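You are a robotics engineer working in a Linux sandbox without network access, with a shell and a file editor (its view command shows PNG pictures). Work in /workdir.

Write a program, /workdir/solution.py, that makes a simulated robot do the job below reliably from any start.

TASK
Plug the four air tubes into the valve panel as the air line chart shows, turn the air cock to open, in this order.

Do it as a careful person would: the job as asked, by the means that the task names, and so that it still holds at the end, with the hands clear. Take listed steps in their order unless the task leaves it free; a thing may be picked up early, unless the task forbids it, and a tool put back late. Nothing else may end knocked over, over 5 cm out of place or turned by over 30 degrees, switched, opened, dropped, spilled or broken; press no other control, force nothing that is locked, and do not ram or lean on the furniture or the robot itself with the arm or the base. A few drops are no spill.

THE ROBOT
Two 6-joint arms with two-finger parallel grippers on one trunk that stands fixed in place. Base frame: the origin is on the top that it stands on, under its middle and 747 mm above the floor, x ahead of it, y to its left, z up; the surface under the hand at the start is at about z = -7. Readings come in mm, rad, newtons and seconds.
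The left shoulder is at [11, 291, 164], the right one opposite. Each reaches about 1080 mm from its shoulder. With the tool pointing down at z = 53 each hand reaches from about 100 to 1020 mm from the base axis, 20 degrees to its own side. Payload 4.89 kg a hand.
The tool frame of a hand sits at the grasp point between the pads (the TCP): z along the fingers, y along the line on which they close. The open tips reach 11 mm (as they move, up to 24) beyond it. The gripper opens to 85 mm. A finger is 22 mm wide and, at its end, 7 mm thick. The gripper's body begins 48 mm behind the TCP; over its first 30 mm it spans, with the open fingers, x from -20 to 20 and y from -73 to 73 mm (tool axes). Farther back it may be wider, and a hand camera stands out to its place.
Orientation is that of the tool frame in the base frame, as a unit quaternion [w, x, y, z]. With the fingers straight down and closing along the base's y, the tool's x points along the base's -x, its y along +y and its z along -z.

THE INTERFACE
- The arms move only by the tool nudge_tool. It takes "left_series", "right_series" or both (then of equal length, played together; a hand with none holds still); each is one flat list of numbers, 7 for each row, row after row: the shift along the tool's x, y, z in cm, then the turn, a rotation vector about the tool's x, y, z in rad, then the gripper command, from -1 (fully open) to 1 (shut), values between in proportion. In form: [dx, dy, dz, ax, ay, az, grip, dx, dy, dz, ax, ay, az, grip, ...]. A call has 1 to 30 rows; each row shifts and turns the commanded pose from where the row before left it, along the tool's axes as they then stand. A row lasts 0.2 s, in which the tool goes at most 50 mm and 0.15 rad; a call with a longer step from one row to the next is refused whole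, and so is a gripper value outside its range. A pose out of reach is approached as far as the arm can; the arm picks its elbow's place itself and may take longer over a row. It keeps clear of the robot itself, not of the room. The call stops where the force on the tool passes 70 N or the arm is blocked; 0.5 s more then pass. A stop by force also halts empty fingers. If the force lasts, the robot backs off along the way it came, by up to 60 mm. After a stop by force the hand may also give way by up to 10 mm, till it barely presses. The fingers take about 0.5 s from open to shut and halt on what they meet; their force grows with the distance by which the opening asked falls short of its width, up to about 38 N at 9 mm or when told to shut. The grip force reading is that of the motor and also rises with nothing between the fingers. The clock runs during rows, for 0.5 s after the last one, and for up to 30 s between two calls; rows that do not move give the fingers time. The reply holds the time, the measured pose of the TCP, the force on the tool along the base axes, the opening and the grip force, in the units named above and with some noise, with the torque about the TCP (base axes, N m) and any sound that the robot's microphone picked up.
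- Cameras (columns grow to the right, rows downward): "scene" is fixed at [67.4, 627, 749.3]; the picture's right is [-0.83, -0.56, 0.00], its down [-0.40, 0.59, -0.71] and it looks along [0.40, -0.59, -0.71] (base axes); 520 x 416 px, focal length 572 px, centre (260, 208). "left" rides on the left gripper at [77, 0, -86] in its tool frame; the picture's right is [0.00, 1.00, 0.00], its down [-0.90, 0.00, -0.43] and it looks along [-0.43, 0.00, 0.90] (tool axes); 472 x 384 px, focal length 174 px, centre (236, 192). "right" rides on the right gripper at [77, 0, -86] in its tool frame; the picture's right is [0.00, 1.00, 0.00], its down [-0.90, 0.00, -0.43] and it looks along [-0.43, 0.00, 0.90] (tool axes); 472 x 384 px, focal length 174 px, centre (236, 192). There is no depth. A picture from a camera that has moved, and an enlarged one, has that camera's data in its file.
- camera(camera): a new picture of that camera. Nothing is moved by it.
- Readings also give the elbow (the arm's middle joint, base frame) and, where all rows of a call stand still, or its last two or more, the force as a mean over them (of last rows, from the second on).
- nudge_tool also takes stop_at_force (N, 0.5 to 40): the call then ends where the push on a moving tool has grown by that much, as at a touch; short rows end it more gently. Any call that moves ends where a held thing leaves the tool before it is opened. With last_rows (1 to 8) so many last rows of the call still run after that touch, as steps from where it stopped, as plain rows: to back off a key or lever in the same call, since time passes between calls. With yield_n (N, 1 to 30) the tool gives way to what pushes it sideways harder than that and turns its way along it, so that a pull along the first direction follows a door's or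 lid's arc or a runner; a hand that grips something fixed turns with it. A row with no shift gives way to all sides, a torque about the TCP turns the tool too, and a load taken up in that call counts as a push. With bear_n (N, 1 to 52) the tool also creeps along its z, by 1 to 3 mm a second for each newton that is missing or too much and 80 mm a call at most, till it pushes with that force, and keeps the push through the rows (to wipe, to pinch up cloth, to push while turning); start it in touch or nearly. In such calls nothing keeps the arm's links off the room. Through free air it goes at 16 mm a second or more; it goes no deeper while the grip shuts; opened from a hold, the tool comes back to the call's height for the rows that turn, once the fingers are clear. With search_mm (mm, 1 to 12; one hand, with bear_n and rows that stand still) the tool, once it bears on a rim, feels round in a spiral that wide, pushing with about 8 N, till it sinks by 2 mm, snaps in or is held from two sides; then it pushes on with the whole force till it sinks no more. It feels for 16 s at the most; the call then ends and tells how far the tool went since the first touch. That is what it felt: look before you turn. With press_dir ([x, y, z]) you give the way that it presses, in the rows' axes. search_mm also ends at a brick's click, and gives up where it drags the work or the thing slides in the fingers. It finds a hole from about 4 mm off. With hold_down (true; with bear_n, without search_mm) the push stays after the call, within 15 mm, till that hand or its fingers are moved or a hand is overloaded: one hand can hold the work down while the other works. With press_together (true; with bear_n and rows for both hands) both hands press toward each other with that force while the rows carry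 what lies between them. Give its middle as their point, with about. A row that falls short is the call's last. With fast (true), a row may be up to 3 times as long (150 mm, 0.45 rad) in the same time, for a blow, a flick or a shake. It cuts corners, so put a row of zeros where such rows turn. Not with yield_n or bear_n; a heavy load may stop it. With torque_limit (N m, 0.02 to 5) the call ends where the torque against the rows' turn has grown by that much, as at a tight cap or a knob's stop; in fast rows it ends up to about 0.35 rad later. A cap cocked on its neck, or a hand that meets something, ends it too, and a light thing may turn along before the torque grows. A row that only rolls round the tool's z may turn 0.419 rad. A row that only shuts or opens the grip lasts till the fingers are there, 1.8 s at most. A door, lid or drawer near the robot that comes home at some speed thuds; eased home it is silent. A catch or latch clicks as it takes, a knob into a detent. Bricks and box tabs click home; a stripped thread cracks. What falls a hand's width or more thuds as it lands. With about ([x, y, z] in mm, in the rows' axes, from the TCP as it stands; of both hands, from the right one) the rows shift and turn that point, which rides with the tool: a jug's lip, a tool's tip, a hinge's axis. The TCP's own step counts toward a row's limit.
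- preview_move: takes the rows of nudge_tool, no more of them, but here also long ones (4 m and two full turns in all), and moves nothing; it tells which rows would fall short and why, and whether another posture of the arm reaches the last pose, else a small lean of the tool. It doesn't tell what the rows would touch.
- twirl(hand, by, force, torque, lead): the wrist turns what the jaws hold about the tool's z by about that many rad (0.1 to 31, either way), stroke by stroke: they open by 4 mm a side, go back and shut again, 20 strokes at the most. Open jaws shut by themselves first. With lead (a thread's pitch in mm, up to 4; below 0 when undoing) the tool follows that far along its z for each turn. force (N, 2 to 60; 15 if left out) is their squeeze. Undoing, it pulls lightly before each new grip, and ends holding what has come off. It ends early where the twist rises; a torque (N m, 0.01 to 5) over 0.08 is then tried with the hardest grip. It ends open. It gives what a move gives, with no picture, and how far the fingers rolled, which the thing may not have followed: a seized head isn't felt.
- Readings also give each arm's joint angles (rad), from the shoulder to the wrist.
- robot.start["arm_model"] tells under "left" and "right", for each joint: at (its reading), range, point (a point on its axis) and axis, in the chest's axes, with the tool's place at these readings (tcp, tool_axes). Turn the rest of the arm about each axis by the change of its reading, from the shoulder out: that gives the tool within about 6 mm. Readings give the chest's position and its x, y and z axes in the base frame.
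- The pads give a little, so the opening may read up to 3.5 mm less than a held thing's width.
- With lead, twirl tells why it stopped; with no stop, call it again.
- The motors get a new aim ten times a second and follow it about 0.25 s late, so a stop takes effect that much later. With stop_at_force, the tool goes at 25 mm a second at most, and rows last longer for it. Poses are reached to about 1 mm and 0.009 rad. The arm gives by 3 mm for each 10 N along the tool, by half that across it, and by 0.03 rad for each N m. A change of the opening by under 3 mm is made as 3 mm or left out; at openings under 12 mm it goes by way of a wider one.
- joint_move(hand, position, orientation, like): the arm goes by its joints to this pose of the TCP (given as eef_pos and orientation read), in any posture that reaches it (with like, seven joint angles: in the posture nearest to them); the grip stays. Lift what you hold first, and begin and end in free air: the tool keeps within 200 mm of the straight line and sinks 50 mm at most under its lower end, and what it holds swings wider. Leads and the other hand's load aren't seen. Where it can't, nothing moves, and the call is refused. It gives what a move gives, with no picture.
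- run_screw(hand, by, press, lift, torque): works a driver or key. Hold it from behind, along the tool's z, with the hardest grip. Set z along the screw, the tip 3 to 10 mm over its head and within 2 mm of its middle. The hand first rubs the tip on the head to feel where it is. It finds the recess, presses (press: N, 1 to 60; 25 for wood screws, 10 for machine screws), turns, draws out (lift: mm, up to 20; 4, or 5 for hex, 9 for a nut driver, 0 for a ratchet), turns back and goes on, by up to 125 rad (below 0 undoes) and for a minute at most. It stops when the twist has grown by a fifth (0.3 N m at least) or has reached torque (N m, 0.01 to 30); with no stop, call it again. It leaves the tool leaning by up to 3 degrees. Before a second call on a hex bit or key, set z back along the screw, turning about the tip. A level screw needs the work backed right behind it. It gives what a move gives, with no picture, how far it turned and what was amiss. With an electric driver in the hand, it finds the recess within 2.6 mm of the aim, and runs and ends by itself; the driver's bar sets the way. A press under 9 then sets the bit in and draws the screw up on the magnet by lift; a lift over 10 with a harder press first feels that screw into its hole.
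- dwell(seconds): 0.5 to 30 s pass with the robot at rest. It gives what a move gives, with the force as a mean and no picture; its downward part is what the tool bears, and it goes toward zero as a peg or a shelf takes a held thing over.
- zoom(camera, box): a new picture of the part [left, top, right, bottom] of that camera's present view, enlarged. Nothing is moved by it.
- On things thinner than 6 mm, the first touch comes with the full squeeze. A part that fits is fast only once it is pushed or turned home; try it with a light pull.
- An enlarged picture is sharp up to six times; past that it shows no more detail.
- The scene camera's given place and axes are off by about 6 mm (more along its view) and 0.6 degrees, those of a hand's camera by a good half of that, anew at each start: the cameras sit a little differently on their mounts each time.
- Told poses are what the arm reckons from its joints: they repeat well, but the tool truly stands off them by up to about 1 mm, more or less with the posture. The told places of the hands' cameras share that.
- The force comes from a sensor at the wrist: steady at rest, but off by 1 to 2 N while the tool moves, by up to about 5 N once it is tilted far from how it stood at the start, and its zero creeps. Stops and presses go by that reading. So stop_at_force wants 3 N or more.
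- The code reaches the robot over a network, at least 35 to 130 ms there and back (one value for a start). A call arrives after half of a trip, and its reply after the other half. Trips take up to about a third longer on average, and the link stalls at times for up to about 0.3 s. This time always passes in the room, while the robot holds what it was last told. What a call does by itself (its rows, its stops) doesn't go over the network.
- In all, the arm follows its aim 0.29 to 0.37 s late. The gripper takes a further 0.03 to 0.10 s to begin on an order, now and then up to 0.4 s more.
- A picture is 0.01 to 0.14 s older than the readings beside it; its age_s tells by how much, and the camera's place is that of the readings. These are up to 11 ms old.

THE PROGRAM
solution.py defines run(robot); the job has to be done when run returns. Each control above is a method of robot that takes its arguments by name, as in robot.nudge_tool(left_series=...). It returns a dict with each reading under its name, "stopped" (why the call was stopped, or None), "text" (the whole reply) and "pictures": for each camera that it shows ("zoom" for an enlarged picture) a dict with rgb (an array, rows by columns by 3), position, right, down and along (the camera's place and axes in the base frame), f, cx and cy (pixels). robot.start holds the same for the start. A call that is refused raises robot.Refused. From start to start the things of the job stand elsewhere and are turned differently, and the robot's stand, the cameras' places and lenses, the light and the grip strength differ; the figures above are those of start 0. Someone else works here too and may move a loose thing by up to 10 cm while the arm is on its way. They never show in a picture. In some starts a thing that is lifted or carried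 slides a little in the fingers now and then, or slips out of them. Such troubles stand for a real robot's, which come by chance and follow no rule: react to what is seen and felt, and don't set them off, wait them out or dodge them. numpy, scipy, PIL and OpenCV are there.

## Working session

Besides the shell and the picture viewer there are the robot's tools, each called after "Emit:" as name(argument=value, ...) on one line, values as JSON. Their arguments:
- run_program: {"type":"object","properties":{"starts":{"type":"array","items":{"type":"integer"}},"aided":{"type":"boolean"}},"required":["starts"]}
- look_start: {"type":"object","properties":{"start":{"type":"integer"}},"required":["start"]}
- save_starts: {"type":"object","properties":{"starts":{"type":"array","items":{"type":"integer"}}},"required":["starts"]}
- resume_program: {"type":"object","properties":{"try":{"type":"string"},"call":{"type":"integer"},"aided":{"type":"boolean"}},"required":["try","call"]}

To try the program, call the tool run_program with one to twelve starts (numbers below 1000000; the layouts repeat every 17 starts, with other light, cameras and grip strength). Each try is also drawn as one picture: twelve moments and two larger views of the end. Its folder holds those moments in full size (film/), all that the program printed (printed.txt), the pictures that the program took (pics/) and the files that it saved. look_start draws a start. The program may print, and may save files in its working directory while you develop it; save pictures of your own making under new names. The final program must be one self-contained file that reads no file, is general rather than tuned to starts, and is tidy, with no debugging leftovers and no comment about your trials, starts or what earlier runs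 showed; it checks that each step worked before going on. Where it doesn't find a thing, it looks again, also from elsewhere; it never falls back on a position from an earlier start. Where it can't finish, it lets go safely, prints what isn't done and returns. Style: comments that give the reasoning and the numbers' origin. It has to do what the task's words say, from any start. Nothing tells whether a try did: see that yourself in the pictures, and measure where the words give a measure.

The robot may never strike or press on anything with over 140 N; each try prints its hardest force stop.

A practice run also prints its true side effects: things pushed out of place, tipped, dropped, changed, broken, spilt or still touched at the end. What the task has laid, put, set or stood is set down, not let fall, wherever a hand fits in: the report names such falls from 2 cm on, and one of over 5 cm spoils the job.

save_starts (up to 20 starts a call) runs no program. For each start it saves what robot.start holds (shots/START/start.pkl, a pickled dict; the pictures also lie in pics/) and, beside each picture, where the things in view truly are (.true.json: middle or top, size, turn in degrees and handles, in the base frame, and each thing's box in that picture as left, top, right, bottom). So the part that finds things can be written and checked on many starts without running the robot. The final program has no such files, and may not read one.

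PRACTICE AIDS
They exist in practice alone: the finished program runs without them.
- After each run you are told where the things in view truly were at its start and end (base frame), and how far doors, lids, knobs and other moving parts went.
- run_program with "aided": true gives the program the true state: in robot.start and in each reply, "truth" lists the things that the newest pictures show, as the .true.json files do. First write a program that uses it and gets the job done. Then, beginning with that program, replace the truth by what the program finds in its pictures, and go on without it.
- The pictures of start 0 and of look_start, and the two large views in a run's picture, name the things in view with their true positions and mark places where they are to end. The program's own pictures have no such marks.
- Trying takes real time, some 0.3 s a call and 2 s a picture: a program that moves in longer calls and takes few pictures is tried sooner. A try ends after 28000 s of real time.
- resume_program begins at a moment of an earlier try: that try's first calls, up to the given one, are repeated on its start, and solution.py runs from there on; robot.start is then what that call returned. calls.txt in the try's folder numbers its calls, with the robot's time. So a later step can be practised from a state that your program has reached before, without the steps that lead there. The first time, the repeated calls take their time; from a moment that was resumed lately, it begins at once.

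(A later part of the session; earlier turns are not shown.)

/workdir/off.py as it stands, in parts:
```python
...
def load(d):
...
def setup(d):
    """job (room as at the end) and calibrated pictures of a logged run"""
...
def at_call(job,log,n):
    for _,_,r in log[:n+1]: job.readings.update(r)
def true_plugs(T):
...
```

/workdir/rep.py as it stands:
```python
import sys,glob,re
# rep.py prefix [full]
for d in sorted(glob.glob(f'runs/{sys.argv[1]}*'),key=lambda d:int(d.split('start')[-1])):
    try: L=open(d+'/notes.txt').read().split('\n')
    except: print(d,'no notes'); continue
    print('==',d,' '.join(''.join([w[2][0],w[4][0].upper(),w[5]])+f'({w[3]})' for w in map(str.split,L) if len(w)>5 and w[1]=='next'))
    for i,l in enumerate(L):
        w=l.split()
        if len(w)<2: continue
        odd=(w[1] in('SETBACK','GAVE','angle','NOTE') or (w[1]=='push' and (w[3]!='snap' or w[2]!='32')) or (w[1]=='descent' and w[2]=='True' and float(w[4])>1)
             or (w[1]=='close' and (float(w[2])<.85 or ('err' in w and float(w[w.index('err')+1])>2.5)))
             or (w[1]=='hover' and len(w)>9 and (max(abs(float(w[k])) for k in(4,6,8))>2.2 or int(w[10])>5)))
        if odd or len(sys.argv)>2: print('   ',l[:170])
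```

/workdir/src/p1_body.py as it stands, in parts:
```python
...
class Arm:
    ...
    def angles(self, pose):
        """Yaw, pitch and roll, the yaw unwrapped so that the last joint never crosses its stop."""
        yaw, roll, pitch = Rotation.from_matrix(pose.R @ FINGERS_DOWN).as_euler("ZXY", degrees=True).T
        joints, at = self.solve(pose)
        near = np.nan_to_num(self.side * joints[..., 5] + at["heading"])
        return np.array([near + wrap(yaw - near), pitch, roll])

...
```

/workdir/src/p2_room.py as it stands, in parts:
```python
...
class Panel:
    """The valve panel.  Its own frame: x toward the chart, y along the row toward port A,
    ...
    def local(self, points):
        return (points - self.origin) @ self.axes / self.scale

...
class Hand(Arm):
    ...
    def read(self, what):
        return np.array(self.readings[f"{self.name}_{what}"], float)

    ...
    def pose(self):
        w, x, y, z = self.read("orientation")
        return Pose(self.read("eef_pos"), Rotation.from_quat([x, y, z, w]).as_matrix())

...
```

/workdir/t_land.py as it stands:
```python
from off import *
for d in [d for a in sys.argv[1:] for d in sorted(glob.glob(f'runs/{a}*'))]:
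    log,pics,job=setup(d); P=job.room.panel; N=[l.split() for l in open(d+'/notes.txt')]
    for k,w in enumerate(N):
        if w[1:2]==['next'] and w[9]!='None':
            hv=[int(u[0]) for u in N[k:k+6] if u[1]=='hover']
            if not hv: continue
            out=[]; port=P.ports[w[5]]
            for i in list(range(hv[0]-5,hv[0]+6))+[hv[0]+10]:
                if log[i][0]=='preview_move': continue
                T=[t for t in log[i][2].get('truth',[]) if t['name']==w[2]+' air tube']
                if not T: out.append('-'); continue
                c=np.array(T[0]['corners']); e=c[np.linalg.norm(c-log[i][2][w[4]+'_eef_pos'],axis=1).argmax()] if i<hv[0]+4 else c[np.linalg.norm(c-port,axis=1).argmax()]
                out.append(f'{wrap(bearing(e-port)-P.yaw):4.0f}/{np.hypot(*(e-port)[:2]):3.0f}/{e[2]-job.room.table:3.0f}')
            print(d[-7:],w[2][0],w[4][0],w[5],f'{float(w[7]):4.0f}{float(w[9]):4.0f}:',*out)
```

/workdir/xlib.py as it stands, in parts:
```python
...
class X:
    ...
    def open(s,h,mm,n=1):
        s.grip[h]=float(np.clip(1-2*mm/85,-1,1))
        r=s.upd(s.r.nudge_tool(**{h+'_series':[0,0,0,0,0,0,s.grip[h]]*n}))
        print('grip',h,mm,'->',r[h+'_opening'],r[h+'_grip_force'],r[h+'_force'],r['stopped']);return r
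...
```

View /workdir/runs/022_start2/film.png

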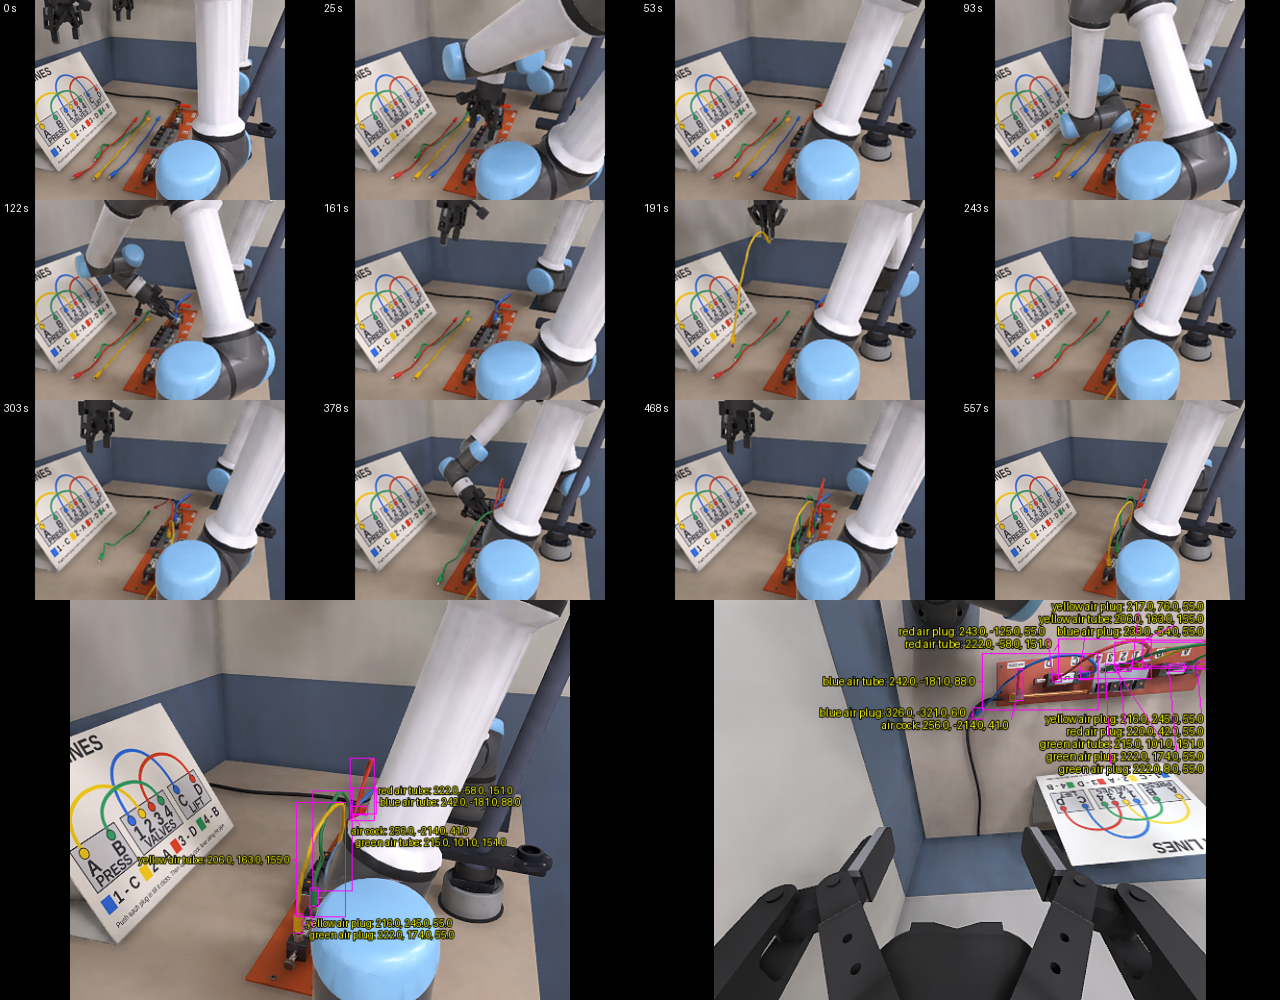

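```bash
cd /workdir && python t_land.py 022; sed -n 50,85p runs/022_start5/calls.txt | cut -c1-150; python rep.py 022_start13 full | sed -n 10,70p
```

```text
_start0 g r 4  -25  45:   81/284/125   85/270/114   86/283/ 28   82/284/ 22   82/284/ 22   82/284/ 22   82/284/ 22   82/284/ 22   82/284/ 22   82/284/ 22
_start0 r l D   35 -45:  -67/264/ 96  -77/255/ 91  -62/430/ 19  -61/273/ 21  -64/291/ 20  -64/298/ 18  -64/298/ 18  -64/298/ 18  -64/298/ 18  -64/298/ 18
_start0 b l C   15 -60:  -75/230/217  -83/319/120  -87/258/ 22  -88/283/ 22  -88/291/ 19  -88/291/ 19  -88/291/ 19  -88/291/ 19  -88/291/ 19
_start0 y r 2  -25  45:   50/266/ 86   69/325/ 89   76/265/ 24   78/286/ 26   78/286/ 26   78/293/ 25   78/293/ 25   77/306/ 21   77/306/ 21   77/306/ 21
start13 g l B   25 -30:  -57/263/103  -61/288/103  -69/259/ 20  -72/266/ 19  -72/272/ 17  -72/272/ 17  -72/272/ 17  -72/272/ 17  -72/272/ 17
start13 b r C  -35  30:   68/270/122   45/295/ 38   44/265/ 25   47/263/ 22   47/263/ 22   49/272/ 21   49/272/ 21   49/272/ 21   49/272/ 21   49/272/ 21
start13 r r D  -25  45:   58/280/ 99   64/322/104   65/266/ 25   68/275/ 24   69/287/ 21   69/287/ 21   69/287/ 21   69/287/ 21   69/287/ 21
start13 y r 2  -25  45:   67/235/ 91   60/323/ 60   58/274/ 27   60/277/ 26   60/277/ 26   60/284/ 25   61/283/ 25   61/283/ 25   61/283/ 25   61/283/ 25
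_start2 b l C    5 -60:  -68/261/ 88  -82/301/ 69  -76/264/ 22  -78/264/ 18  -78/264/ 18  -78/265/ 16  -78/265/ 16  -78/265/ 16  -78/265/ 16  -78/265/ 16
_start2 y r 2  -15  60:   75/240/105   83/319/ 98   88/256/ 23   92/277/ 20   93/278/ 20   93/288/ 20   93/288/ 20   93/288/ 20   93/288/ 20   93/288/ 20
_start2 r l 3   25 -45:  -62/236/ 83  -60/332/ 98  -59/278/ 25  -62/282/ 24  -62/293/ 21  -62/293/ 21  -62/293/ 21  -62/293/ 21  -62/293/ 21
_start2 g r 4  -25  45:   63/255/105   65/389/ 13   66/246/ 19   70/262/ 15   71/269/ 13   71/269/ 13   71/269/ 13   71/269/ 13   71/269/ 13
_start4 g r 4  -35  30:   39/278/ 94   53/314/ 57   52/274/ 24   53/279/ 22   53/279/ 22   53/279/ 22   53/279/ 22   53/279/ 22   53/279/ 22   53/279/ 22
_start4 r l 3   25 -45:  -36/295/ 99  -48/276/ 89  -69/315/ 71  -65/273/ 23  -67/279/ 23  -67/290/ 22  -67/290/ 22  -67/290/ 22  -67/290/ 22  -67/290/ 22
_start4 y r 2  -35  30:   31/272/105   39/262/ 99   56/307/111   59/255/ 24   62/263/ 26   62/271/ 23   62/271/ 23   62/271/ 23   62/271/ 23   62/271/ 23
_start4 b l 1   25 -45:  -58/262/ 90  -64/320/104  -65/272/ 24  -68/275/ 24  -69/284/ 21  -69/284/ 21  -69/284/ 21  -69/284/ 21  -69/284/ 21
_start5 y r 2  -15  60:   86/221/110   99/267/ 67  114/210/ 21  128/251/ 17  129/262/ 18  130/276/ 13  130/276/ 14  130/276/ 14  130/276/ 14  130/276/ 14
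_start5 g r 4  -25  45:   44/274/ 92   64/325/118   66/271/ 24   70/275/ 24   71/284/ 21   71/284/ 21   71/284/ 21   71/284/ 21   71/284/ 21
_start5 b l 1   25 -45:  -68/245/112  -74/301/101  -68/253/ 23  -71/256/ 26  -71/259/ 26  -71/259/ 26  -71/259/ 26  -71/259/ 26  -71/259/ 26
_start5 r l 3   25 -45:  -56/257/ 81  -67/319/ 94  -70/270/ 22  -72/285/ 25  -72/286/ 24  -72/295/ 21  -72/296/ 21  -72/296/ 21  -72/296/ 21  -72/296/ 21
_start8 b l C   15 -60:  -77/221/223  -85/294/ 92  -76/260/ 22  -78/260/ 20  -78/260/ 20  -78/261/ 18  -78/261/ 18  -78/261/ 18  -78/261/ 18  -78/261/ 18
_start8 r l 3   35 -45:  -42/282/ 89  -61/329/100  -62/264/ 24  -66/284/ 23  -66/284/ 23  -66/292/ 19  -66/292/ 19  -66/292/ 19  -66/292/ 19  -66/292/ 19
_start8 g r 4  -25  45:   51/259/146   59/334/ 59   69/264/ 31   73/282/ 31   73/286/ 30   73/293/ 27   73/293/ 27   73/293/ 27   73/293/ 27   73/293/ 27
_start8 y r 2  -15  60:   48/272/ 86   68/323/111   72/264/ 23   73/281/ 27   73/281/ 27   73/293/ 23   73/293/ 23   73/293/ 23   73/293/ 23   73/293/ 23
50 57.3 s zoom
51 57.5 s preview_move
52 59.4 s nudge_tool
53 59.5 s zoom
54 59.6 s zoom
55 59.8 s preview_move
56 61.9 s nudge_tool
57 62.0 s zoom
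58 62.0 s zoom
59 74.2 s preview_move
60 77.2 s nudge_tool
61 77.3 s zoom
62 77.4 s preview_move
63 79.5 s nudge_tool
64 79.6 s zoom
65 80.7 s nudge_tool
66 83.9 s nudge_tool
67 84.8 s nudge_tool
68 85.9 s nudge_tool
69 87.5 s nudge_tool
70 87.6 s preview_move
71 90.2 s nudge_tool
72 90.3 s preview_move
73 94.3 s nudge_tool
74 96.8 s nudge_tool
75 96.9 s preview_move
76 98.9 s nudge_tool
77 101.0 s nudge_tool
78 101.9 s nudge_tool
79 108.0 s nudge_tool
80 109.2 s nudge_tool
81 111.1 s nudge_tool
82 111.3 s preview_move
83 116.8 s nudge_tool
84 116.9 s zoom
85 117.0 s zoom
    42 ports 32 32 0.55 0.25 0.968
    45 ports 36 36 0.57 0.31 0.968
    58 seen [('b', 58, 302, -21), ('b', 177, -90, -17), ('y', 107, -211, -5), ('y', 121, 197, -1), ('r', 220, -310, -6), ('r', 239, 100, -1), ('g', 314, -217, -10), ('g', 265
    58 next green -1 left B swing 25.0 lay -30.0 slant 45 
    66 close 0.9 [ 1.1 -2.5 -1.2] 0.0 err 2.2 dz -1.2 ang 1
    68 descent True True -1.3
    79 hover true-model away -1.4 side -0.0 up -2.4 tilt 1 nose.away 0
    80 push 32 snap [1.2, 1.3, -16.5] 18.2 1.4 -0.6 : it sank and bears again, or is held from
    90 seen [('b', 177, -88, -17), ('b', 57, 306, 31), ('y', 106, -210, -4), ('y', 121, 199, 1), ('r', 220, -310, 0), ('r', 239, 101, -6), ('g', 107, -161, 29)]
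    90 next green -1 right 4 swing -25.0 lay None slant 45 landed r 283 b -71 (lay -30.0) nose -55 tilt 29 z 13
    98 close 0.95 [ 1.8 -1.2 -2.4] 0.22 err 1.4 dz -0.8 ang 2
    100 descent False False -0.0
    106 hover true-model away -1.1 side -0.2 up -2.5 tilt 1 nose.away -3
    107 push 32 snap [1.5, 0.1, -14.0] 18.4 0.7 -1.2 ): it sank and bears again, or is held fro
    117 seen [('b', 177, -90, -4), ('b', 58, 302, -18), ('y', 106, -211, -2), ('y', 121, 197, 1), ('r', 220, -311, -1), ('r', 239, 100, -2)]
    117 next blue -1 right C swing -35.0 lay 30.0 slant 45 
    123 close 0.86 [ 1.7  0.5 -0.7] 0.0 err 2.2 dz 0.1 ang 3
    125 descent True True -1.6
    137 hover true-model away -1.2 side -0.0 up -2.3 tilt 2 nose.away 0
    138 push 32 snap [1.2, -1.3, -16.1] 19.9 1.9 0.7 ): it sank and bears again, or is held fro
    148 seen [('b', 205, 104, 32), ('y', 106, -211, -7), ('y', 121, 197, 1), ('r', 219, -311, -4), ('r', 242, 100, -2)]
    148 next blue 0 left 1 swing 15.0 lay None slant 45 landed r 283 b 49 (lay 30.0) nose 22 tilt 32 z 18
    156 close 0.93 [ 1.8 -1.  -4.5] 0.0 err 1.5 dz -1.2 ang 2
    159 descent False False 0.1
    165 hover true-model away -0.5 side -0.1 up -1.1 tilt 1 nose.away -2
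    166 push 32 snap [0.7, 0.5, -14.5] 17.5 0.9 0.7 : it sank and bears again, or is held from
    176 seen [('y', 107, -210, -5), ('y', 121, 198, 4), ('r', 220, -309, -4), ('r', 243, 101, -2)]
    176 next yellow -1 right 2 swing -25.0 lay 45.0 slant 45 
    184 close 0.94 [ 2.4 -2.7 -3.3] 0.0 err 2.7 dz 2.5 ang 2
    184 SETBACK no room for the right hand at the yellow plug
    190 seen [('y', 106, -209, 1), ('y', 121, 172, 16), ('r', 218, -305, 21), ('r', 234, 85, 15)]
    190 next red -1 right D swing -25.0 lay 45.0 slant 45 
    196 close 0.91 [ 3.7 -2.5 -7.5] 0.0 err 0.5 dz 0.3 ang 3
    198 descent True True -1.5
    209 hover true-model away 0.6 side 0.0 up 0.1 tilt 3 nose.away 4
    210 push 32 snap [0.9, 0.0, -13.0] 19.9 0.5 -0.9 ): it sank and bears again, or is held fro
    220 seen [('y', 106, -210, -6), ('y', 121, 197, 2), ('r', 124, 97, 29)]
    220 next red 0 left 3 swing 15.0 lay None slant 45 landed r 299 b 69 (lay 45.0) nose 52 tilt 29 z 18
    228 close 0.94 [ 2.1 -0.5 -5.2] 0.11 err 1.0 dz -0.1 ang 3
    230 descent False False 0.1
    235 hover true-model away 0.4 side -0.1 up -1.1 tilt 1 nose.away 1
    236 push 32 snap [0.6, 0.7, -12.1] 16.5 1.1 -0.7 : it sank and bears again, or is held from
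    246 seen [('y', 106, -210, -2), ('y', 121, 198, 1)]
    246 next yellow -1 right 2 swing -25.0 lay 45.0 slant 45 
    254 close 0.87 [2.4 1.4 0.6] 0.0 err 1.7 dz -0.5 ang 2
    256 descent True True -1.5
    268 hover true-model away -1.0 side -0.6 up -1.3 tilt 2 nose.away -1
    269 push 32 snap [0.7, -0.2, -15.9] 18.8 1.5 0.1 ): it sank and bears again, or is held fro
    279 seen [('y', 154, 281, 39)]
    279 next yellow -1 right A swing 5.0 lay None slant 45 landed r 294 b 60 (lay 45.0) nose 36 tilt 39 z 21
    286 close 0.92 [ 1.4 -1.6 -6.7] 0.0 err 1.4 dz 0.2 ang 1
    288 descent False False 0.5
    294 hover true-model away -0.2 side -0.8 up -1.2 tilt 1 nose.away 1
    295 push 32 snap [0.7, -1.2, -16.2] 17.5 0.9 1.3 ): it sank and bears again, or is held fro
    300 check {'B': 0.84, '4': 0.99, 'C': 0.0, '1': 1.0, 'D': 1.0, '3': 1.0, '2': 1.0, 'A': 1.0}
    300 NOTE unseen C
    311 seen []
    311 SETBACK no loose plug was found where a hand can take it
    315 seen []
    315 SETBACK no loose plug was found where a hand can take it
    323 seen []
```

```bash
cd /workdir && cat > t_out.py <<'E'
from off import *
d=sys.argv[1]; port=sys.argv[2]; col=sys.argv[3]
log,pics,job=setup(d); P=job.room.panel; last=None
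for i,(n,k,r) in enumerate(log):
    T=[t for t in r.get('truth') or [] if t['name']==col+' air plug']
    if not T: continue
    t=min(T,key=lambda t:np.linalg.norm(np.array(t['centre'])-P.ports[port])); q=(np.array(t['centre'])-P.ports[port]).round(1)
    if last is None or np.linalg.norm(q-last)>0.7:
        h='left' if 'left_series' in k else 'right'
        print(i,n,len(T),q,t['tilt'],h,P.local(np.array(r[h+'_eef_pos'])).round(),r[h+'_force'],r.get('heard'),r['time_s']); last=q
E
python t_out.py 022_start13 C blue; python t_out.py 022_start0 C blue
```

```text
0 start 2 [157.5  41.9 -43.6] 92 right [ 310. -274.  297.] [0.0, 0.0, 0.0] None 0.0
128 nudge_tool 2 [157.5  41.9   5.4] 91 right [175. -76.  25.] [1.9, -2.4, 0.8] None 190.7
130 nudge_tool 2 [ -6.5 368.9  51.4] 14 right [139.  70. 351.] [-0.1, -0.3, 0.1] None 193.5
0 start 2 [118.  -24.1 -45. ] 86 right [ 259. -384.  252.] [0.0, 0.0, 0.0] None 0.0
195 nudge_tool 2 [121.  -21.1 -45. ] 87 left [168. 242.  26.] [0.4, 0.2, -0.4] None 305.3
197 nudge_tool 2 [193.  -23.1  73. ] 19 left [183.  94. 347.] [0.1, 0.3, -0.5] None 308.1Traceback (most recent call last):
  File "/workdir/t_out.py", line 10, in <module>
    print(i,n,len(T),q,t['tilt'],h,P.local(np.array(r[h+'_eef_pos'])).round(),r[h+'_force'],r.get('heard'),r['time_s']); last=q
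                                                    ~^^^^^^^^^^^^^^
KeyError: 'right_eef_pos'
Traceback (most recent call last):
  File "/workdir/t_out.py", line 10, in <module>
    print(i,n,len(T),q,t['tilt'],h,P.local(np.array(r[h+'_eef_pos'])).round(),r[h+'_force'],r.get('heard'),r['time_s']); last=q
                                                    ~^^^^^^^^^^^^^^
KeyError: 'left_eef_pos'
```

```bash
cd /workdir && sed -i "s/    if not T: continue/    if not T or n=='preview_move': continue/; s/np.linalg.norm(q-last)>0.7:/np.linalg.norm(q-last)>0.7 and min(np.linalg.norm(q),np.linalg.norm(last))<30 or np.linalg.norm(q-last)>200:/" t_out.py; python t_out.py 022_start13 C blue; python t_out.py 022_start0 C blue
```

```text
0 start 2 [157.5  41.9 -43.6] 92 right [ 310. -274.  297.] [0.0, 0.0, 0.0] None 0.0
130 nudge_tool 2 [ -6.5 368.9  51.4] 14 right [139.  70. 351.] [-0.1, -0.3, 0.1] None 193.5
133 nudge_tool 2 [93.5 72.9 74.4] 31 right [142. -61.  90.] [-3.5, -2.3, -1.0] None 199.2
136 nudge_tool 2 [-1.5  0.9 24.4] 2 right [  27. -126.   45.] [-3.1, -1.7, -0.6] None 203.2
137 nudge_tool 2 [-0.5  0.9 23.4] 2 right [  28. -126.   44.] [-3.1, -1.3, -1.7] None 204.2
138 nudge_tool 2 [-0.5 -1.1  6.4] 0 right [  29. -128.   18.] [-3.7, -1.0, -0.2] snap 212.3
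186 nudge_tool 2 [-103.5  -95.1  -38.6] 58 right [111. 160.  53.] [-3.3, 0.2, 1.5] pop 287.3
0 start 2 [118.  -24.1 -45. ] 86 right [ 259. -384.  252.] [0.0, 0.0, 0.0] None 0.0
199 nudge_tool 2 [  65.  -217.1   11. ] 4 left [  97. -226.  295.] [2.4, 1.7, -1.3] None 311.8
202 nudge_tool 2 [76.  23.9 49. ] 2 left [109. -89.  70.] [1.2, 1.1, -0.6] None 316.4
203 nudge_tool 2 [-0.  -0.1 24. ] 2 left [  31. -111.   44.] [1.2, 1.4, -0.7] None 318.6
204 nudge_tool 2 [-0.  -1.1  6. ] 0 left [  33. -112.   20.] [2.4, 1.2, 0.5] snap 324.1
231 nudge_tool 2 [-0.  -0.1  6. ] 0 left [ 42. -37.  67.] [0.7, 0.7, 0.1] None 367.9
233 nudge_tool 2 [-16.  163.9   6. ] 2 left [ 281. -110.  278.] [-0.4, 0.5, -0.1] pop, thud 372.2
267 nudge_tool 2 [148.  -57.1 -41. ] 61 right [20.  8. 44.] [0.2, -1.7, 0.0] None 420.7
330 nudge_tool 2 [-0.  -0.1 24. ] 1 right [  27. -123.   42.] [-0.1, -1.2, -0.6] None 507.9
331 nudge_tool 2 [-0.  -0.1 25. ] 1 right [  27. -123.   43.] [0.2, -1.0, -0.6] None 508.9
332 nudge_tool 2 [-0.  -1.1  6. ] 0 right [  28. -124.   22.] [-1.6, -0.1, -0.2] snap 514.1
```

```bash
cd /workdir && cat > t_calls.py <<'E'
from off import *
d=sys.argv[1]; lo,hi=map(int,sys.argv[2:4]); cols=sys.argv[4:]
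log,pics,job=setup(d); P=job.room.panel
for i,(n,k,r) in list(enumerate(log))[lo:hi+1]:
    if n=='preview_move': continue
    h='left' if 'left_series' in k or k.get('camera')=='left' else 'right'
    at_call(job,log,i); H=job.hands[h=='right']; a=H.angles(H.pose); a[0]-=P.yaw
    print(i,n[:5],h[0],len(k.get(h+'_series',[]))//7,P.local(H.pose.p).round().astype(int),a.round().astype(int),'op',H.opening,'F',H.read('force').round().astype(int),r.get('heard') or '',(r['stopped'] or '')[:40],r.get('time_s'),
          *[(p.colour[0],*P.local(p.centre).round().astype(int).tolist()) for p in true_plugs(r.get('truth')) if p.colour in cols])
E
python t_calls.py 022_start13 168 190 blue; python t_calls.py 022_start0 224 236 blue; ls runs/022_start13/film
```

```text
168 nudge l 6 [98 81 70] [-165  -44    0] op 20.7 F [0 0 0]   261.9 ('b', -1, 52, 10) ('b', 11, -116, 10)
170 nudge l 23 [195 109 316] [ 0 -4  0] op 85.1 F [ 0  0 -1]   267.4 ('b', -1, 52, 10) ('b', 11, -116, 10)
171 zoom l 0 [195 109 316] [ 0 -4  0] op 85.1 F [ 0  0 -1]   None ('b', -1, 52, 10) ('b', 11, -116, 10)
172 zoom l 0 [195 109 316] [ 0 -4  0] op 85.1 F [ 0  0 -1]   None ('b', -1, 52, 10) ('b', 11, -116, 10)
174 nudge l 6 [ 282 -109  277] [ 0 11  0] op 85.1 F [0 0 0]   270.7 ('b', -1, 52, 10) ('b', 11, -116, 10)
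175 zoom l 0 [ 282 -109  277] [ 0 11  0] op 85.1 F [0 0 0]   None ('b', -1, 52, 10) ('b', 11, -116, 10)
176 zoom l 0 [ 282 -109  277] [ 0 11  0] op 85.1 F [0 0 0]   None ('b', -1, 52, 10) ('b', 11, -116, 10)
178 nudge l 11 [231 259 501] [-8  0  0] op 85.1 F [ 0 -1  0]   276.5 ('b', -1, 52, 10) ('b', 11, -116, 10)
180 nudge r 17 [188 128  95] [-103   15  -30] op 84.8 F [-3 -1 -1]   281.0 ('b', -1, 52, 10) ('b', 11, -116, 10)
181 zoom r 0 [188 128  95] [-103   15  -30] op 84.8 F [-3 -1 -1]   None ('b', -1, 52, 10) ('b', 11, -116, 10)
183 nudge r 7 [119 187   1] [-104   42    0] op 18.5 F [-3  0  1]   283.5 ('b', -1, 52, 10) ('b', 11, -116, 10)
184 zoom r 0 [119 187   1] [-104   42    0] op 18.5 F [-3  0  1]   None ('b', -1, 52, 10) ('b', 11, -116, 10)
185 nudge r 1 [119 187   1] [-104   42    0] op 26.3 F [-3  0  1]   285.1 ('b', -1, 52, 10) ('b', 11, -116, 10)
186 nudge r 3 [111 160  53] [-104   42    0] op 26.3 F [-3  0  2] pop  287.3 ('b', -1, 52, 11) ('b', -105, -197, -38)
188 nudge r 16 [ 190 -200  317] [ 0 -5  0] op 85.1 F [0 0 0]   291.4 ('b', -1, 52, 11) ('b', -105, -197, -38)
189 zoom r 0 [ 190 -200  317] [ 0 -5  0] op 85.1 F [0 0 0]   None ('b', -1, 52, 11) ('b', -105, -197, -38)
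190 zoom r 0 [ 190 -200  317] [ 0 -5  0] op 85.1 F [0 0 0]   None ('b', -1, 52, 11) ('b', -105, -197, -38)
224 nudge l 4 [  22 -424   34] [80 25  0] op 13.3 F [ 0  0 -1]   351.0 ('b', 12, -117, 10) ('b', 21, -428, 11)
226 nudge l 21 [ 43 -36  69] [115 -37   0] op 13.3 F [2 1 0]   356.1 ('b', 12, -117, 10) ('b', 35, -21, 53)
227 nudge l 7 [ 7 39 44] [114 -37   0] op 13.3 F [0 1 4]   358.2 ('b', 12, -117, 10) ('b', -1, 54, 29)
228 nudge l 1 [ 7 37 44] [115 -37   0] op 13.3 F [0 2 4]   359.1 ('b', 12, -117, 10) ('b', 0, 53, 29)
229 nudge l 3 [ 7 37 24] [115 -39   0] op 13.3 F [0 2 1] snap stopped in row 3 (left hand): it sank an 364.9 ('b', 12, -117, 10) ('b', -1, 53, 10)
230 nudge l 1 [ 8 37 25] [115 -40   0] op 20.7 F [0 1 3]   366.0 ('b', 12, -117, 10) ('b', -1, 53, 10)
231 nudge l 6 [ 42 -37  67] [115 -37   0] op 20.7 F [1 1 0]   367.9 ('b', 12, -116, 10) ('b', -1, 53, 10)
233 nudge l 17 [ 281 -110  278] [ 0 11  0] op 85.2 F [0 0 0] pop, thud  372.2 ('b', 282, 86, -44) ('b', 0, 52, 10)
234 zoom l 0 [ 281 -110  278] [ 0 11  0] op 85.2 F [0 0 0]   None ('b', 282, 86, -44) ('b', 0, 52, 10)
235 zoom l 0 [ 281 -110  278] [ 0 11  0] op 85.2 F [0 0 0]   None ('b', 282, 86, -44) ('b', 0, 52, 10)
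00_0s.png
01_24s.png
02_47s.png
03_76s.png
04_103s.png
05_139s.png
06_180s.png
07_226s.png
08_284s.png
09_336s.png
10_415s.png
11_516s.png
```

View /workdir/runs/022_start13/film/08_284s.png

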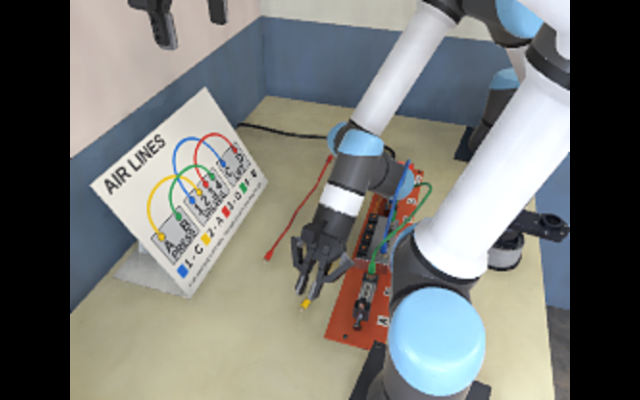

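```bash
cd /workdir && cat src/p6_sight.py; cat dump.py mo.py t_plan.py
```

```text
# --------------------------------------------------------------------------- finding plugs

class Sight:
    """What one picture shows of the tubes: for each colour, how deep each pixel lies inside it."""

    def __init__(self, picture, room):
        self.picture, self.room = picture, room
        # The chart's drawing and the seated plugs have the tubes' colours too, the cock and its pipe two of them.
        free = picture.unhidden() & ~picture.shade(
            [room.chart.on_face([-0.5, 0.5, 0.5, -0.5], [0.09, 0.09, 1, 1])]
            + [room.panel.ports[port] + list(itertools.product((-8, 8), (-8, 8), (0, 28))) for port in room.seated])
        self.clear = dict.fromkeys(COLOURS, free)
        self.clear["red"] = self.clear["yellow"] = free & ~picture.shade(room.panel.solids(Panel.SUPPLY, 1.5))
        self.maps = {colour: m * self.clear[colour] for colour, m in colour_maps(picture).items()}
        # The plate's orange lies between red and yellow, 5 to 13 degrees of hue from red.
        hue, plate = wrap(hue_and_saturation(picture.rgb)[0]), picture.shade(room.panel.solids([Panel.PLATE, *Panel.FITTINGS], 1.5))
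        if plate.any():
            hue -= np.median(np.append(hue[plate & (plate_orange(picture.rgb) > 0.5)], 15))
            self.maps["red"][plate] *= ramp(hue[plate], -3, -5.5)
            self.maps["yellow"][plate] *= ramp(hue[plate], 12, 18)
        self.outlines, self.others = {}, {}
        self.mm = (picture.at[2] - room.table) / max(-picture.axes[2, 2], 0.5) / picture.f    # a pixel, on the table

    def outline(self, colour):
        """Two layers: the signed distance (pixels) into the colour, and 1 where an edge of it would show."""
        if colour not in self.outlines:
            fine = cv2.resize(self.maps[colour], None, fx=2, fy=2, interpolation=cv2.INTER_LINEAR) > 0.5
            # Highlights leave streaks without colour, some 2 mm wide.
            size = int(5 / self.mm) | 1
            fine = cv2.morphologyEx(fine.astype(np.uint8), cv2.MORPH_CLOSE,
                                    cv2.getStructuringElement(cv2.MORPH_ELLIPSE, (size, size)))
            holes, _ = ndimage.label(fine == 0)
            fine[(np.bincount(holes.ravel()) < 20 * size ** 2)[holes]] = 1
            inside, outside = (cv2.distanceTransform(m, cv2.DIST_L2, cv2.DIST_MASK_PRECISE) for m in (fine, 1 - fine))
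            depth = cv2.resize(np.clip(inside - outside, -200, 200) / 2, None, fx=0.5, fy=0.5,
                               interpolation=cv2.INTER_AREA)
            others = np.max([m for name, m in self.maps.items() if name != colour], 0) > 0.5
            known = ndimage.binary_erosion(self.clear[colour] & ~others, iterations=2)
            self.outlines[colour] = np.dstack([depth, known]).astype(np.float32)
        return self.outlines[colour]

    def lumps(self, colour):
        """Pixels amid patches of the colour as thick as a plug.  A tube is half as thick."""
        depth = self.outline(colour)[..., 0] * self.mm
        found = peaks(cv2.GaussianBlur(np.maximum(depth, 0), (0, 0), 3 / self.mm), 2.7, int(16 / self.mm) | 1)
        return [at[::-1] for at in found if 4.2 < depth[tuple(at)] < 12][:8]

    def lying_across(self, colour):
        """The colours that fill a break in this colour's tube: those tubes lie on top of it."""
        labels, _ = ndimage.label(self.maps[colour] > 0.5, np.ones((3, 3)))
        areas = np.bincount(labels.ravel())[1:] * self.mm ** 2
        pieces = [np.argwhere(labels == k + 1) for k in np.argsort(-areas)[:6] if areas[k] > 50]
        across = set()
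        for a, b in itertools.combinations(pieces, 2):
            apart, nearest = cKDTree(a).query(b)
            if apart.min() * self.mm < 60:
                line = np.linspace(a[nearest[apart.argmin()]], b[apart.argmin()], 12)[2:-2].round().astype(int)
                across |= {other for other, m in self.maps.items()
                           if other != colour and m[tuple(line.T)].mean() > 0.4}
        return across

    def clutter(self, points, colour):
        """1 where another tube or something black (the hose) shows at these points; nan where they are hidden."""
        if colour not in self.others:
            brightness = cv2.GaussianBlur(self.picture.rgb.max(2).astype(np.float32), (0, 0), 2 / self.mm)
            things = np.max([m for name, m in self.maps.items() if name != colour]
                            + [ramp(brightness / np.median(brightness), 0.36, 0.28)], 0)
            self.others[colour] = np.where(self.clear["blue"], things, np.nan).astype(np.float32)
        return self.picture.sample(self.others[colour], points, np.nan)

    def filled(self, plug):
        """The part of the plug's body that shows its colour.  The plug may be a stack of many."""
        centre, nose = plug.centre[..., None, :], plug.nose[..., None, :]
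        across = unit(np.cross(nose, centre - self.picture.at))
        along, aside = np.array(list(itertools.product((-8, -4, 0, 4, 8), (-4.5, 0, 4.5)))).T[..., None]
        depth = self.picture.sample(self.outline(plug.colour), centre + along * nose + aside * across)[..., 0]
        return (depth > 0).mean(-1)

    def misfit(self, plug):
        """For points on the plug's outline: how far (mm) they lie inside its colour, and their weights.
        The plug may be a stack of many."""
        centre, nose = plug.centre[..., None, :], plug.nose[..., None, :]
        view = centre - self.picture.at
        across = unit(np.cross(nose, view))
        facing = (unit(view) * nose).sum(-1, keepdims=True)
        # An end's rim is on the outline with the half that appears to bulge away from the body.
        bulge = np.cross(across, nose) * -np.sign(facing)
        along, aside, out = Plug.OUTLINE.T[..., None]
        depth, known = np.moveaxis(self.picture.sample(
            self.outline(plug.colour), centre + along * nose + aside * across + out * bulge), -1, 0)
        # Where the plug faces the camera, its nipple hides the middle of the front rim.
        behind_nipple = (facing < -0.15) & (along > 0) & (np.abs(aside) < 3.6)
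        # Seen at a slant, the body covers the first of what is behind it.
        covered = (aside ** 2 < 25.5) & (along < 0) & (
            (-Plug.HALF - along) * np.sqrt(1 - facing ** 2) < (Plug.RADIUS - np.abs(aside) / 2 + out) * np.abs(facing))
        pixels = self.picture.project(centre + across) - self.picture.project(centre)
        return depth / np.linalg.norm(pixels, axis=-1), known * ~(behind_nipple | covered)[..., 0]


def fit_plug(guess, sights, any_way=True):
    """The plug whose outline best fits these sights, starting from a guess; and how well it fits (0 to 1)."""
    table = sights[0].room.table

    def match(plug):
        good = shown = 0
        for sight in sights:
            depth, weight = sight.misfit(plug)
            # Blur and shade make an outline look up to a pixel thicker or thinner all round.
            thicker = (weight * np.clip(depth, -3, 3)).sum(-1, keepdims=True) / (weight.sum(-1, keepdims=True) + 1)
            good += (weight * ramp(np.abs(depth - np.clip(thicker, -sight.mm, sight.mm)), 2.6, 0.7)).sum(-1)
            shown += weight.sum(-1)
        # What is hidden counts neither way, but half an outline is too little to go by.  Seen
        # end on, a plug is a mere disc that fits any lump, so a steep one must fit better.
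        part = good / np.maximum(shown, len(Plug.OUTLINE))
        return part * np.max([sight.filled(plug) for sight in sights], 0) - 0.12 * plug.nose[..., 2] ** 2

    def unpack(x):
        return Plug(guess.colour, x[:3], unit(x[3:6]))

    def refine(start):
        weights = [sight.misfit(start)[1] for sight in sights]

        def residuals(x):
            # x[6]: how much thicker it looks than it is.  Short of a second view, it lies on the table.
            plug = unpack(x)
            return np.concatenate([w * (sight.misfit(plug)[0] - x[6]) for sight, w in zip(sights, weights)] + [[
                10 * (np.linalg.norm(x[3:6]) - 1), 2 * x[6], 0.03 * (x[2] - table - Plug.RADIUS), 0.5 * x[5]]])

        steps = np.diag([0.4] * 3 + [0.03] * 3 + [0.2])     # wide enough to ride over the pixels' steps
        return unpack(least_squares(
            residuals, [*start.centre, *start.nose, 0.0],
            lambda x: np.column_stack([(residuals(x + d) - residuals(x - d)) / (2 * d.sum()) for d in steps]),
            loss="cauchy", f_scale=1.0, x_scale=steps.diagonal(), max_nfev=15).x)

    starts = [guess]
    if any_way:
        noses = np.array([np.cos(tilt) * level(way) - np.sin(tilt) * UP for tilt in np.radians([0, 25, 50, 75, -25])
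                          for way in np.arange(0, 360, 15.0)])
        tries = Plug(guess.colour, np.concatenate([guess.centre + s * noses for s in (-3, 0, 3)]), np.tile(noses, (3, 1)))
        score = match(tries)
        if score.max() < 0.35:
            return guess, 0.0
        best = {*np.argsort(-score)[:2], np.argmax(score * (tries.nose[:, 2] == 0))}
        starts = [Plug(guess.colour, tries.centre[i], tries.nose[i]) for i in best]
    best = refine(max(map(refine, starts), key=match))
    return best, float(match(best))


def find_plugs(sights, colour):
    """All plugs of this colour that the sights show, with how well each fits, the best first."""
    table = sights[0].room.table
    rays = [(sight.picture.at, sight.picture.ray(pixel)) for sight in sights for pixel in sight.lumps(colour)]
    places = []
    for (a, u), (b, v) in itertools.combinations(rays, 2):
        if np.linalg.norm(a - b) > 30 and u @ v < 0.995:
            s, t = np.linalg.lstsq(np.column_stack([u, -v]), b - a, rcond=None)[0]
            if np.linalg.norm(a + s * u - b - t * v) < 8 and -5 < a[2] + s * u[2] - table < 200:
                places.append((a + s * u + b + t * v) / 2)
    places += [a + u * (table + Plug.RADIUS - a[2]) / u[2] for a, u in rays]
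    found = []
    for place in places:
        if all(np.linalg.norm(place - plug.centre) > 10 for plug, _ in found):
            plug, fit = fit_plug(Plug(colour, place, UP), sights)
            if fit > 0.74 and plug.centre[2] > table:
                found.append((plug, fit))
    found.sort(key=lambda f: -f[1])
    return [(plug, fit) for i, (plug, fit) in enumerate(found)
            if all(np.linalg.norm(plug.centre - better.centre) > 20 for better, _ in found[:i])]


def crowding(plug, sights):
    """How much of the table under either fingertip is taken by other things (0 to 1)."""
    table = sights[0].room.table
    ahead = level(bearing(plug.nose))
    sides = np.array([level_grid(np.array([*plug.centre[:2], table + 4]) - 2.5 * ahead
                                 + side * (PICK_GAP + PAD_THICKNESS) / 2 * np.cross(UP, ahead),
                                 6, PAD_THICKNESS / 2, 1.0, turn(UP, bearing(ahead))) for side in (-1, 1)])
    # What is low shows there from every side; what hangs above it does not.
    seen = np.fmin.reduce([sight.clutter(sides, plug.colour) for sight in sights])
    # The fingers stay over the tubes if the plug is raised by as much as they are thick.
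    raised = ramp(plug.centre[2] - table - Plug.RADIUS, 5, 9)
    return np.nan_to_num(seen).mean((1, 2)).max() * (1 - 0.8 * raised)


def litter(plug, sights):
    """How much of the table within 25 mm of where a plug is to lie is taken by other things (0 to 1)."""
    around = level_grid(np.array([*plug.centre[:2], sights[0].room.table + 3]), 25, 25, 2.0)
    return np.nan_to_num(np.fmin.reduce([sight.clutter(around, plug.colour) for sight in sights])).mean()
# dump.py run lo hi [cols scale]: montage of the logged pictures of calls lo..hi
from off import *
import os
log,pics=load('runs/'+sys.argv[1]); fs=[]
for p in pics:
    if int(sys.argv[2])<=p.call<=int(sys.argv[3]): fs.append(f'v/{p.call}{p.name[0]}.png'); cv2.imwrite(fs[-1],p.rgb[...,::-1])
os.system(f"python mo.py v/a.png {' '.join(sys.argv[4:6]) or '4 1'} "+' '.join(fs)+'; rm '+' '.join(fs)); print(fs)
import sys,cv2,numpy as np
# mo.py out cols scale files...
out,cols,sc=sys.argv[1],int(sys.argv[2]),float(sys.argv[3]); fs=sys.argv[4:]
W,H=int(472*sc),int(384*sc); ims=[]
for f in fs:
    i=cv2.imread(f); k=min(W/i.shape[1],H/i.shape[0]); i=cv2.resize(i,(int(i.shape[1]*k),int(i.shape[0]*k)),interpolation=cv2.INTER_CUBIC if k>1 else cv2.INTER_AREA)
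    c=np.zeros((H,W,3),np.uint8); c[:i.shape[0],:i.shape[1]]=i
    cv2.putText(c,f.split('/')[-1][:-4],(4,14),0,.45,(255,0,255),1); ims.append(c)
while len(ims)%cols: ims.append(ims[0]*0)
cv2.imwrite(out,np.vstack([np.hstack(ims[i:i+cols]) for i in range(0,len(ims),cols)]))
from off import *
import off,time
off.litter=lambda *a:0; off.crowding=lambda *a:0
for s in map(int,sys.argv[1:] or range(17)):
    job,plugs=sim_job(s); room=job.room; t=time.time()
    for hand in job.hands: hand.choose_rest()
    P=Planner(room,job.hands,job.wiring); out=[]
    for c in COLOURS:
        x=P.next_move([p for p in plugs if p.colour==c],[])
        if not x: out.append(f'{c[0]} NONE({sum(p.colour==c for p in plugs)})'); continue
        out.append(f'{c[0]}{x.hand.name[0].upper()}{x.port} {x.merit:4.0f} '+(f'sw{x.swing:4.0f} lay{x.lay:4.0f}' if x.port else str(room.panel.local(x.place.centre).round())))
    print(f'{s:2d} rest {[round(h.rest.p[1]) for h in job.hands]}',' | '.join(out))
```

```bash
cd /workdir && cat > t_arch.py <<'E'
from off import *
for d in sorted(glob.glob('runs/02[12]_*')):
    log=pickle.load(open(d+'/log.pkl','rb')); r=pickle.load(open(d+'/room.pkl','rb')); P=Panel([0,0,0],0); P.__dict__.update(r['panel'])
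    T={}
    for n,k,r in log:
        for t in r.get('truth') or []:
            if 'tube' in t['name']: T[t['name']]=t
    out=[]
    for n,t in sorted(T.items()):
        q=P.local(np.array(t['corners']))
        if q[:,2].min()>0: out.append(f'{n[0]} x{q[:,0].min():4.0f}..{q[:,0].max():3.0f} z{q[:,2].max():4.0f}')
    print(d[-8:],' | '.join(out))
print(q.round(), P.local(np.array(T['red air tube']['corners'])).round())
E
python t_arch.py
```

```text
_start10 b x -22.. 10 z 115 | g x -40..  9 z  82 | r x -13.. 12 z 100 | y x  -0.. 76 z 101
_start13 b x  -7.. 10 z 100 | g x -10.. 12 z 112 | r x -12.. 10 z 107
_start15 b x -13.. 13 z 110 | g x  -5.. 13 z  86 | r x  -2.. 13 z  98 | y x   1.. 13 z  42
1_start7 b x  -5.. 12 z  91 | g x   0.. 13 z  41 | r x  -0.. 11 z  78 | y x   1.. 24 z  99
2_start0 b x  -4.. 12 z  71 | g x -53.. 12 z 124 | r x -31.. 11 z  60 | y x  -7.. 12 z  83
_start13 g x -21.. 11 z 119 | r x   0.. 11 z  93 | y x  -0.. 11 z  79
2_start2 g x  -0.. 12 z 106 | r x  -2.. 11 z 129 | y x  -1.. 13 z  92
2_start4 b x  -1.. 12 z  69 | g x  -2.. 12 z 104 | r x  -1.. 12 z  76 | y x -10.. 12 z  82
2_start5 b x  -4.. 11 z 110 | g x  -8.. 12 z 103 | r x  -2.. 11 z  76
2_start8 g x   0.. 13 z 104 | r x  -1.. 12 z  77 | y x   1.. 13 z  70
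[[ 12. 191.  70.]
 [  1.  16.  56.]
 [  1.  16.  56.]
 [ 13. 191.  41.]] [[   0.  -17.   34.]
 [  -1.  -17.   56.]
 [   8. -190.   77.]
 [  12. -190.   34.]]
```

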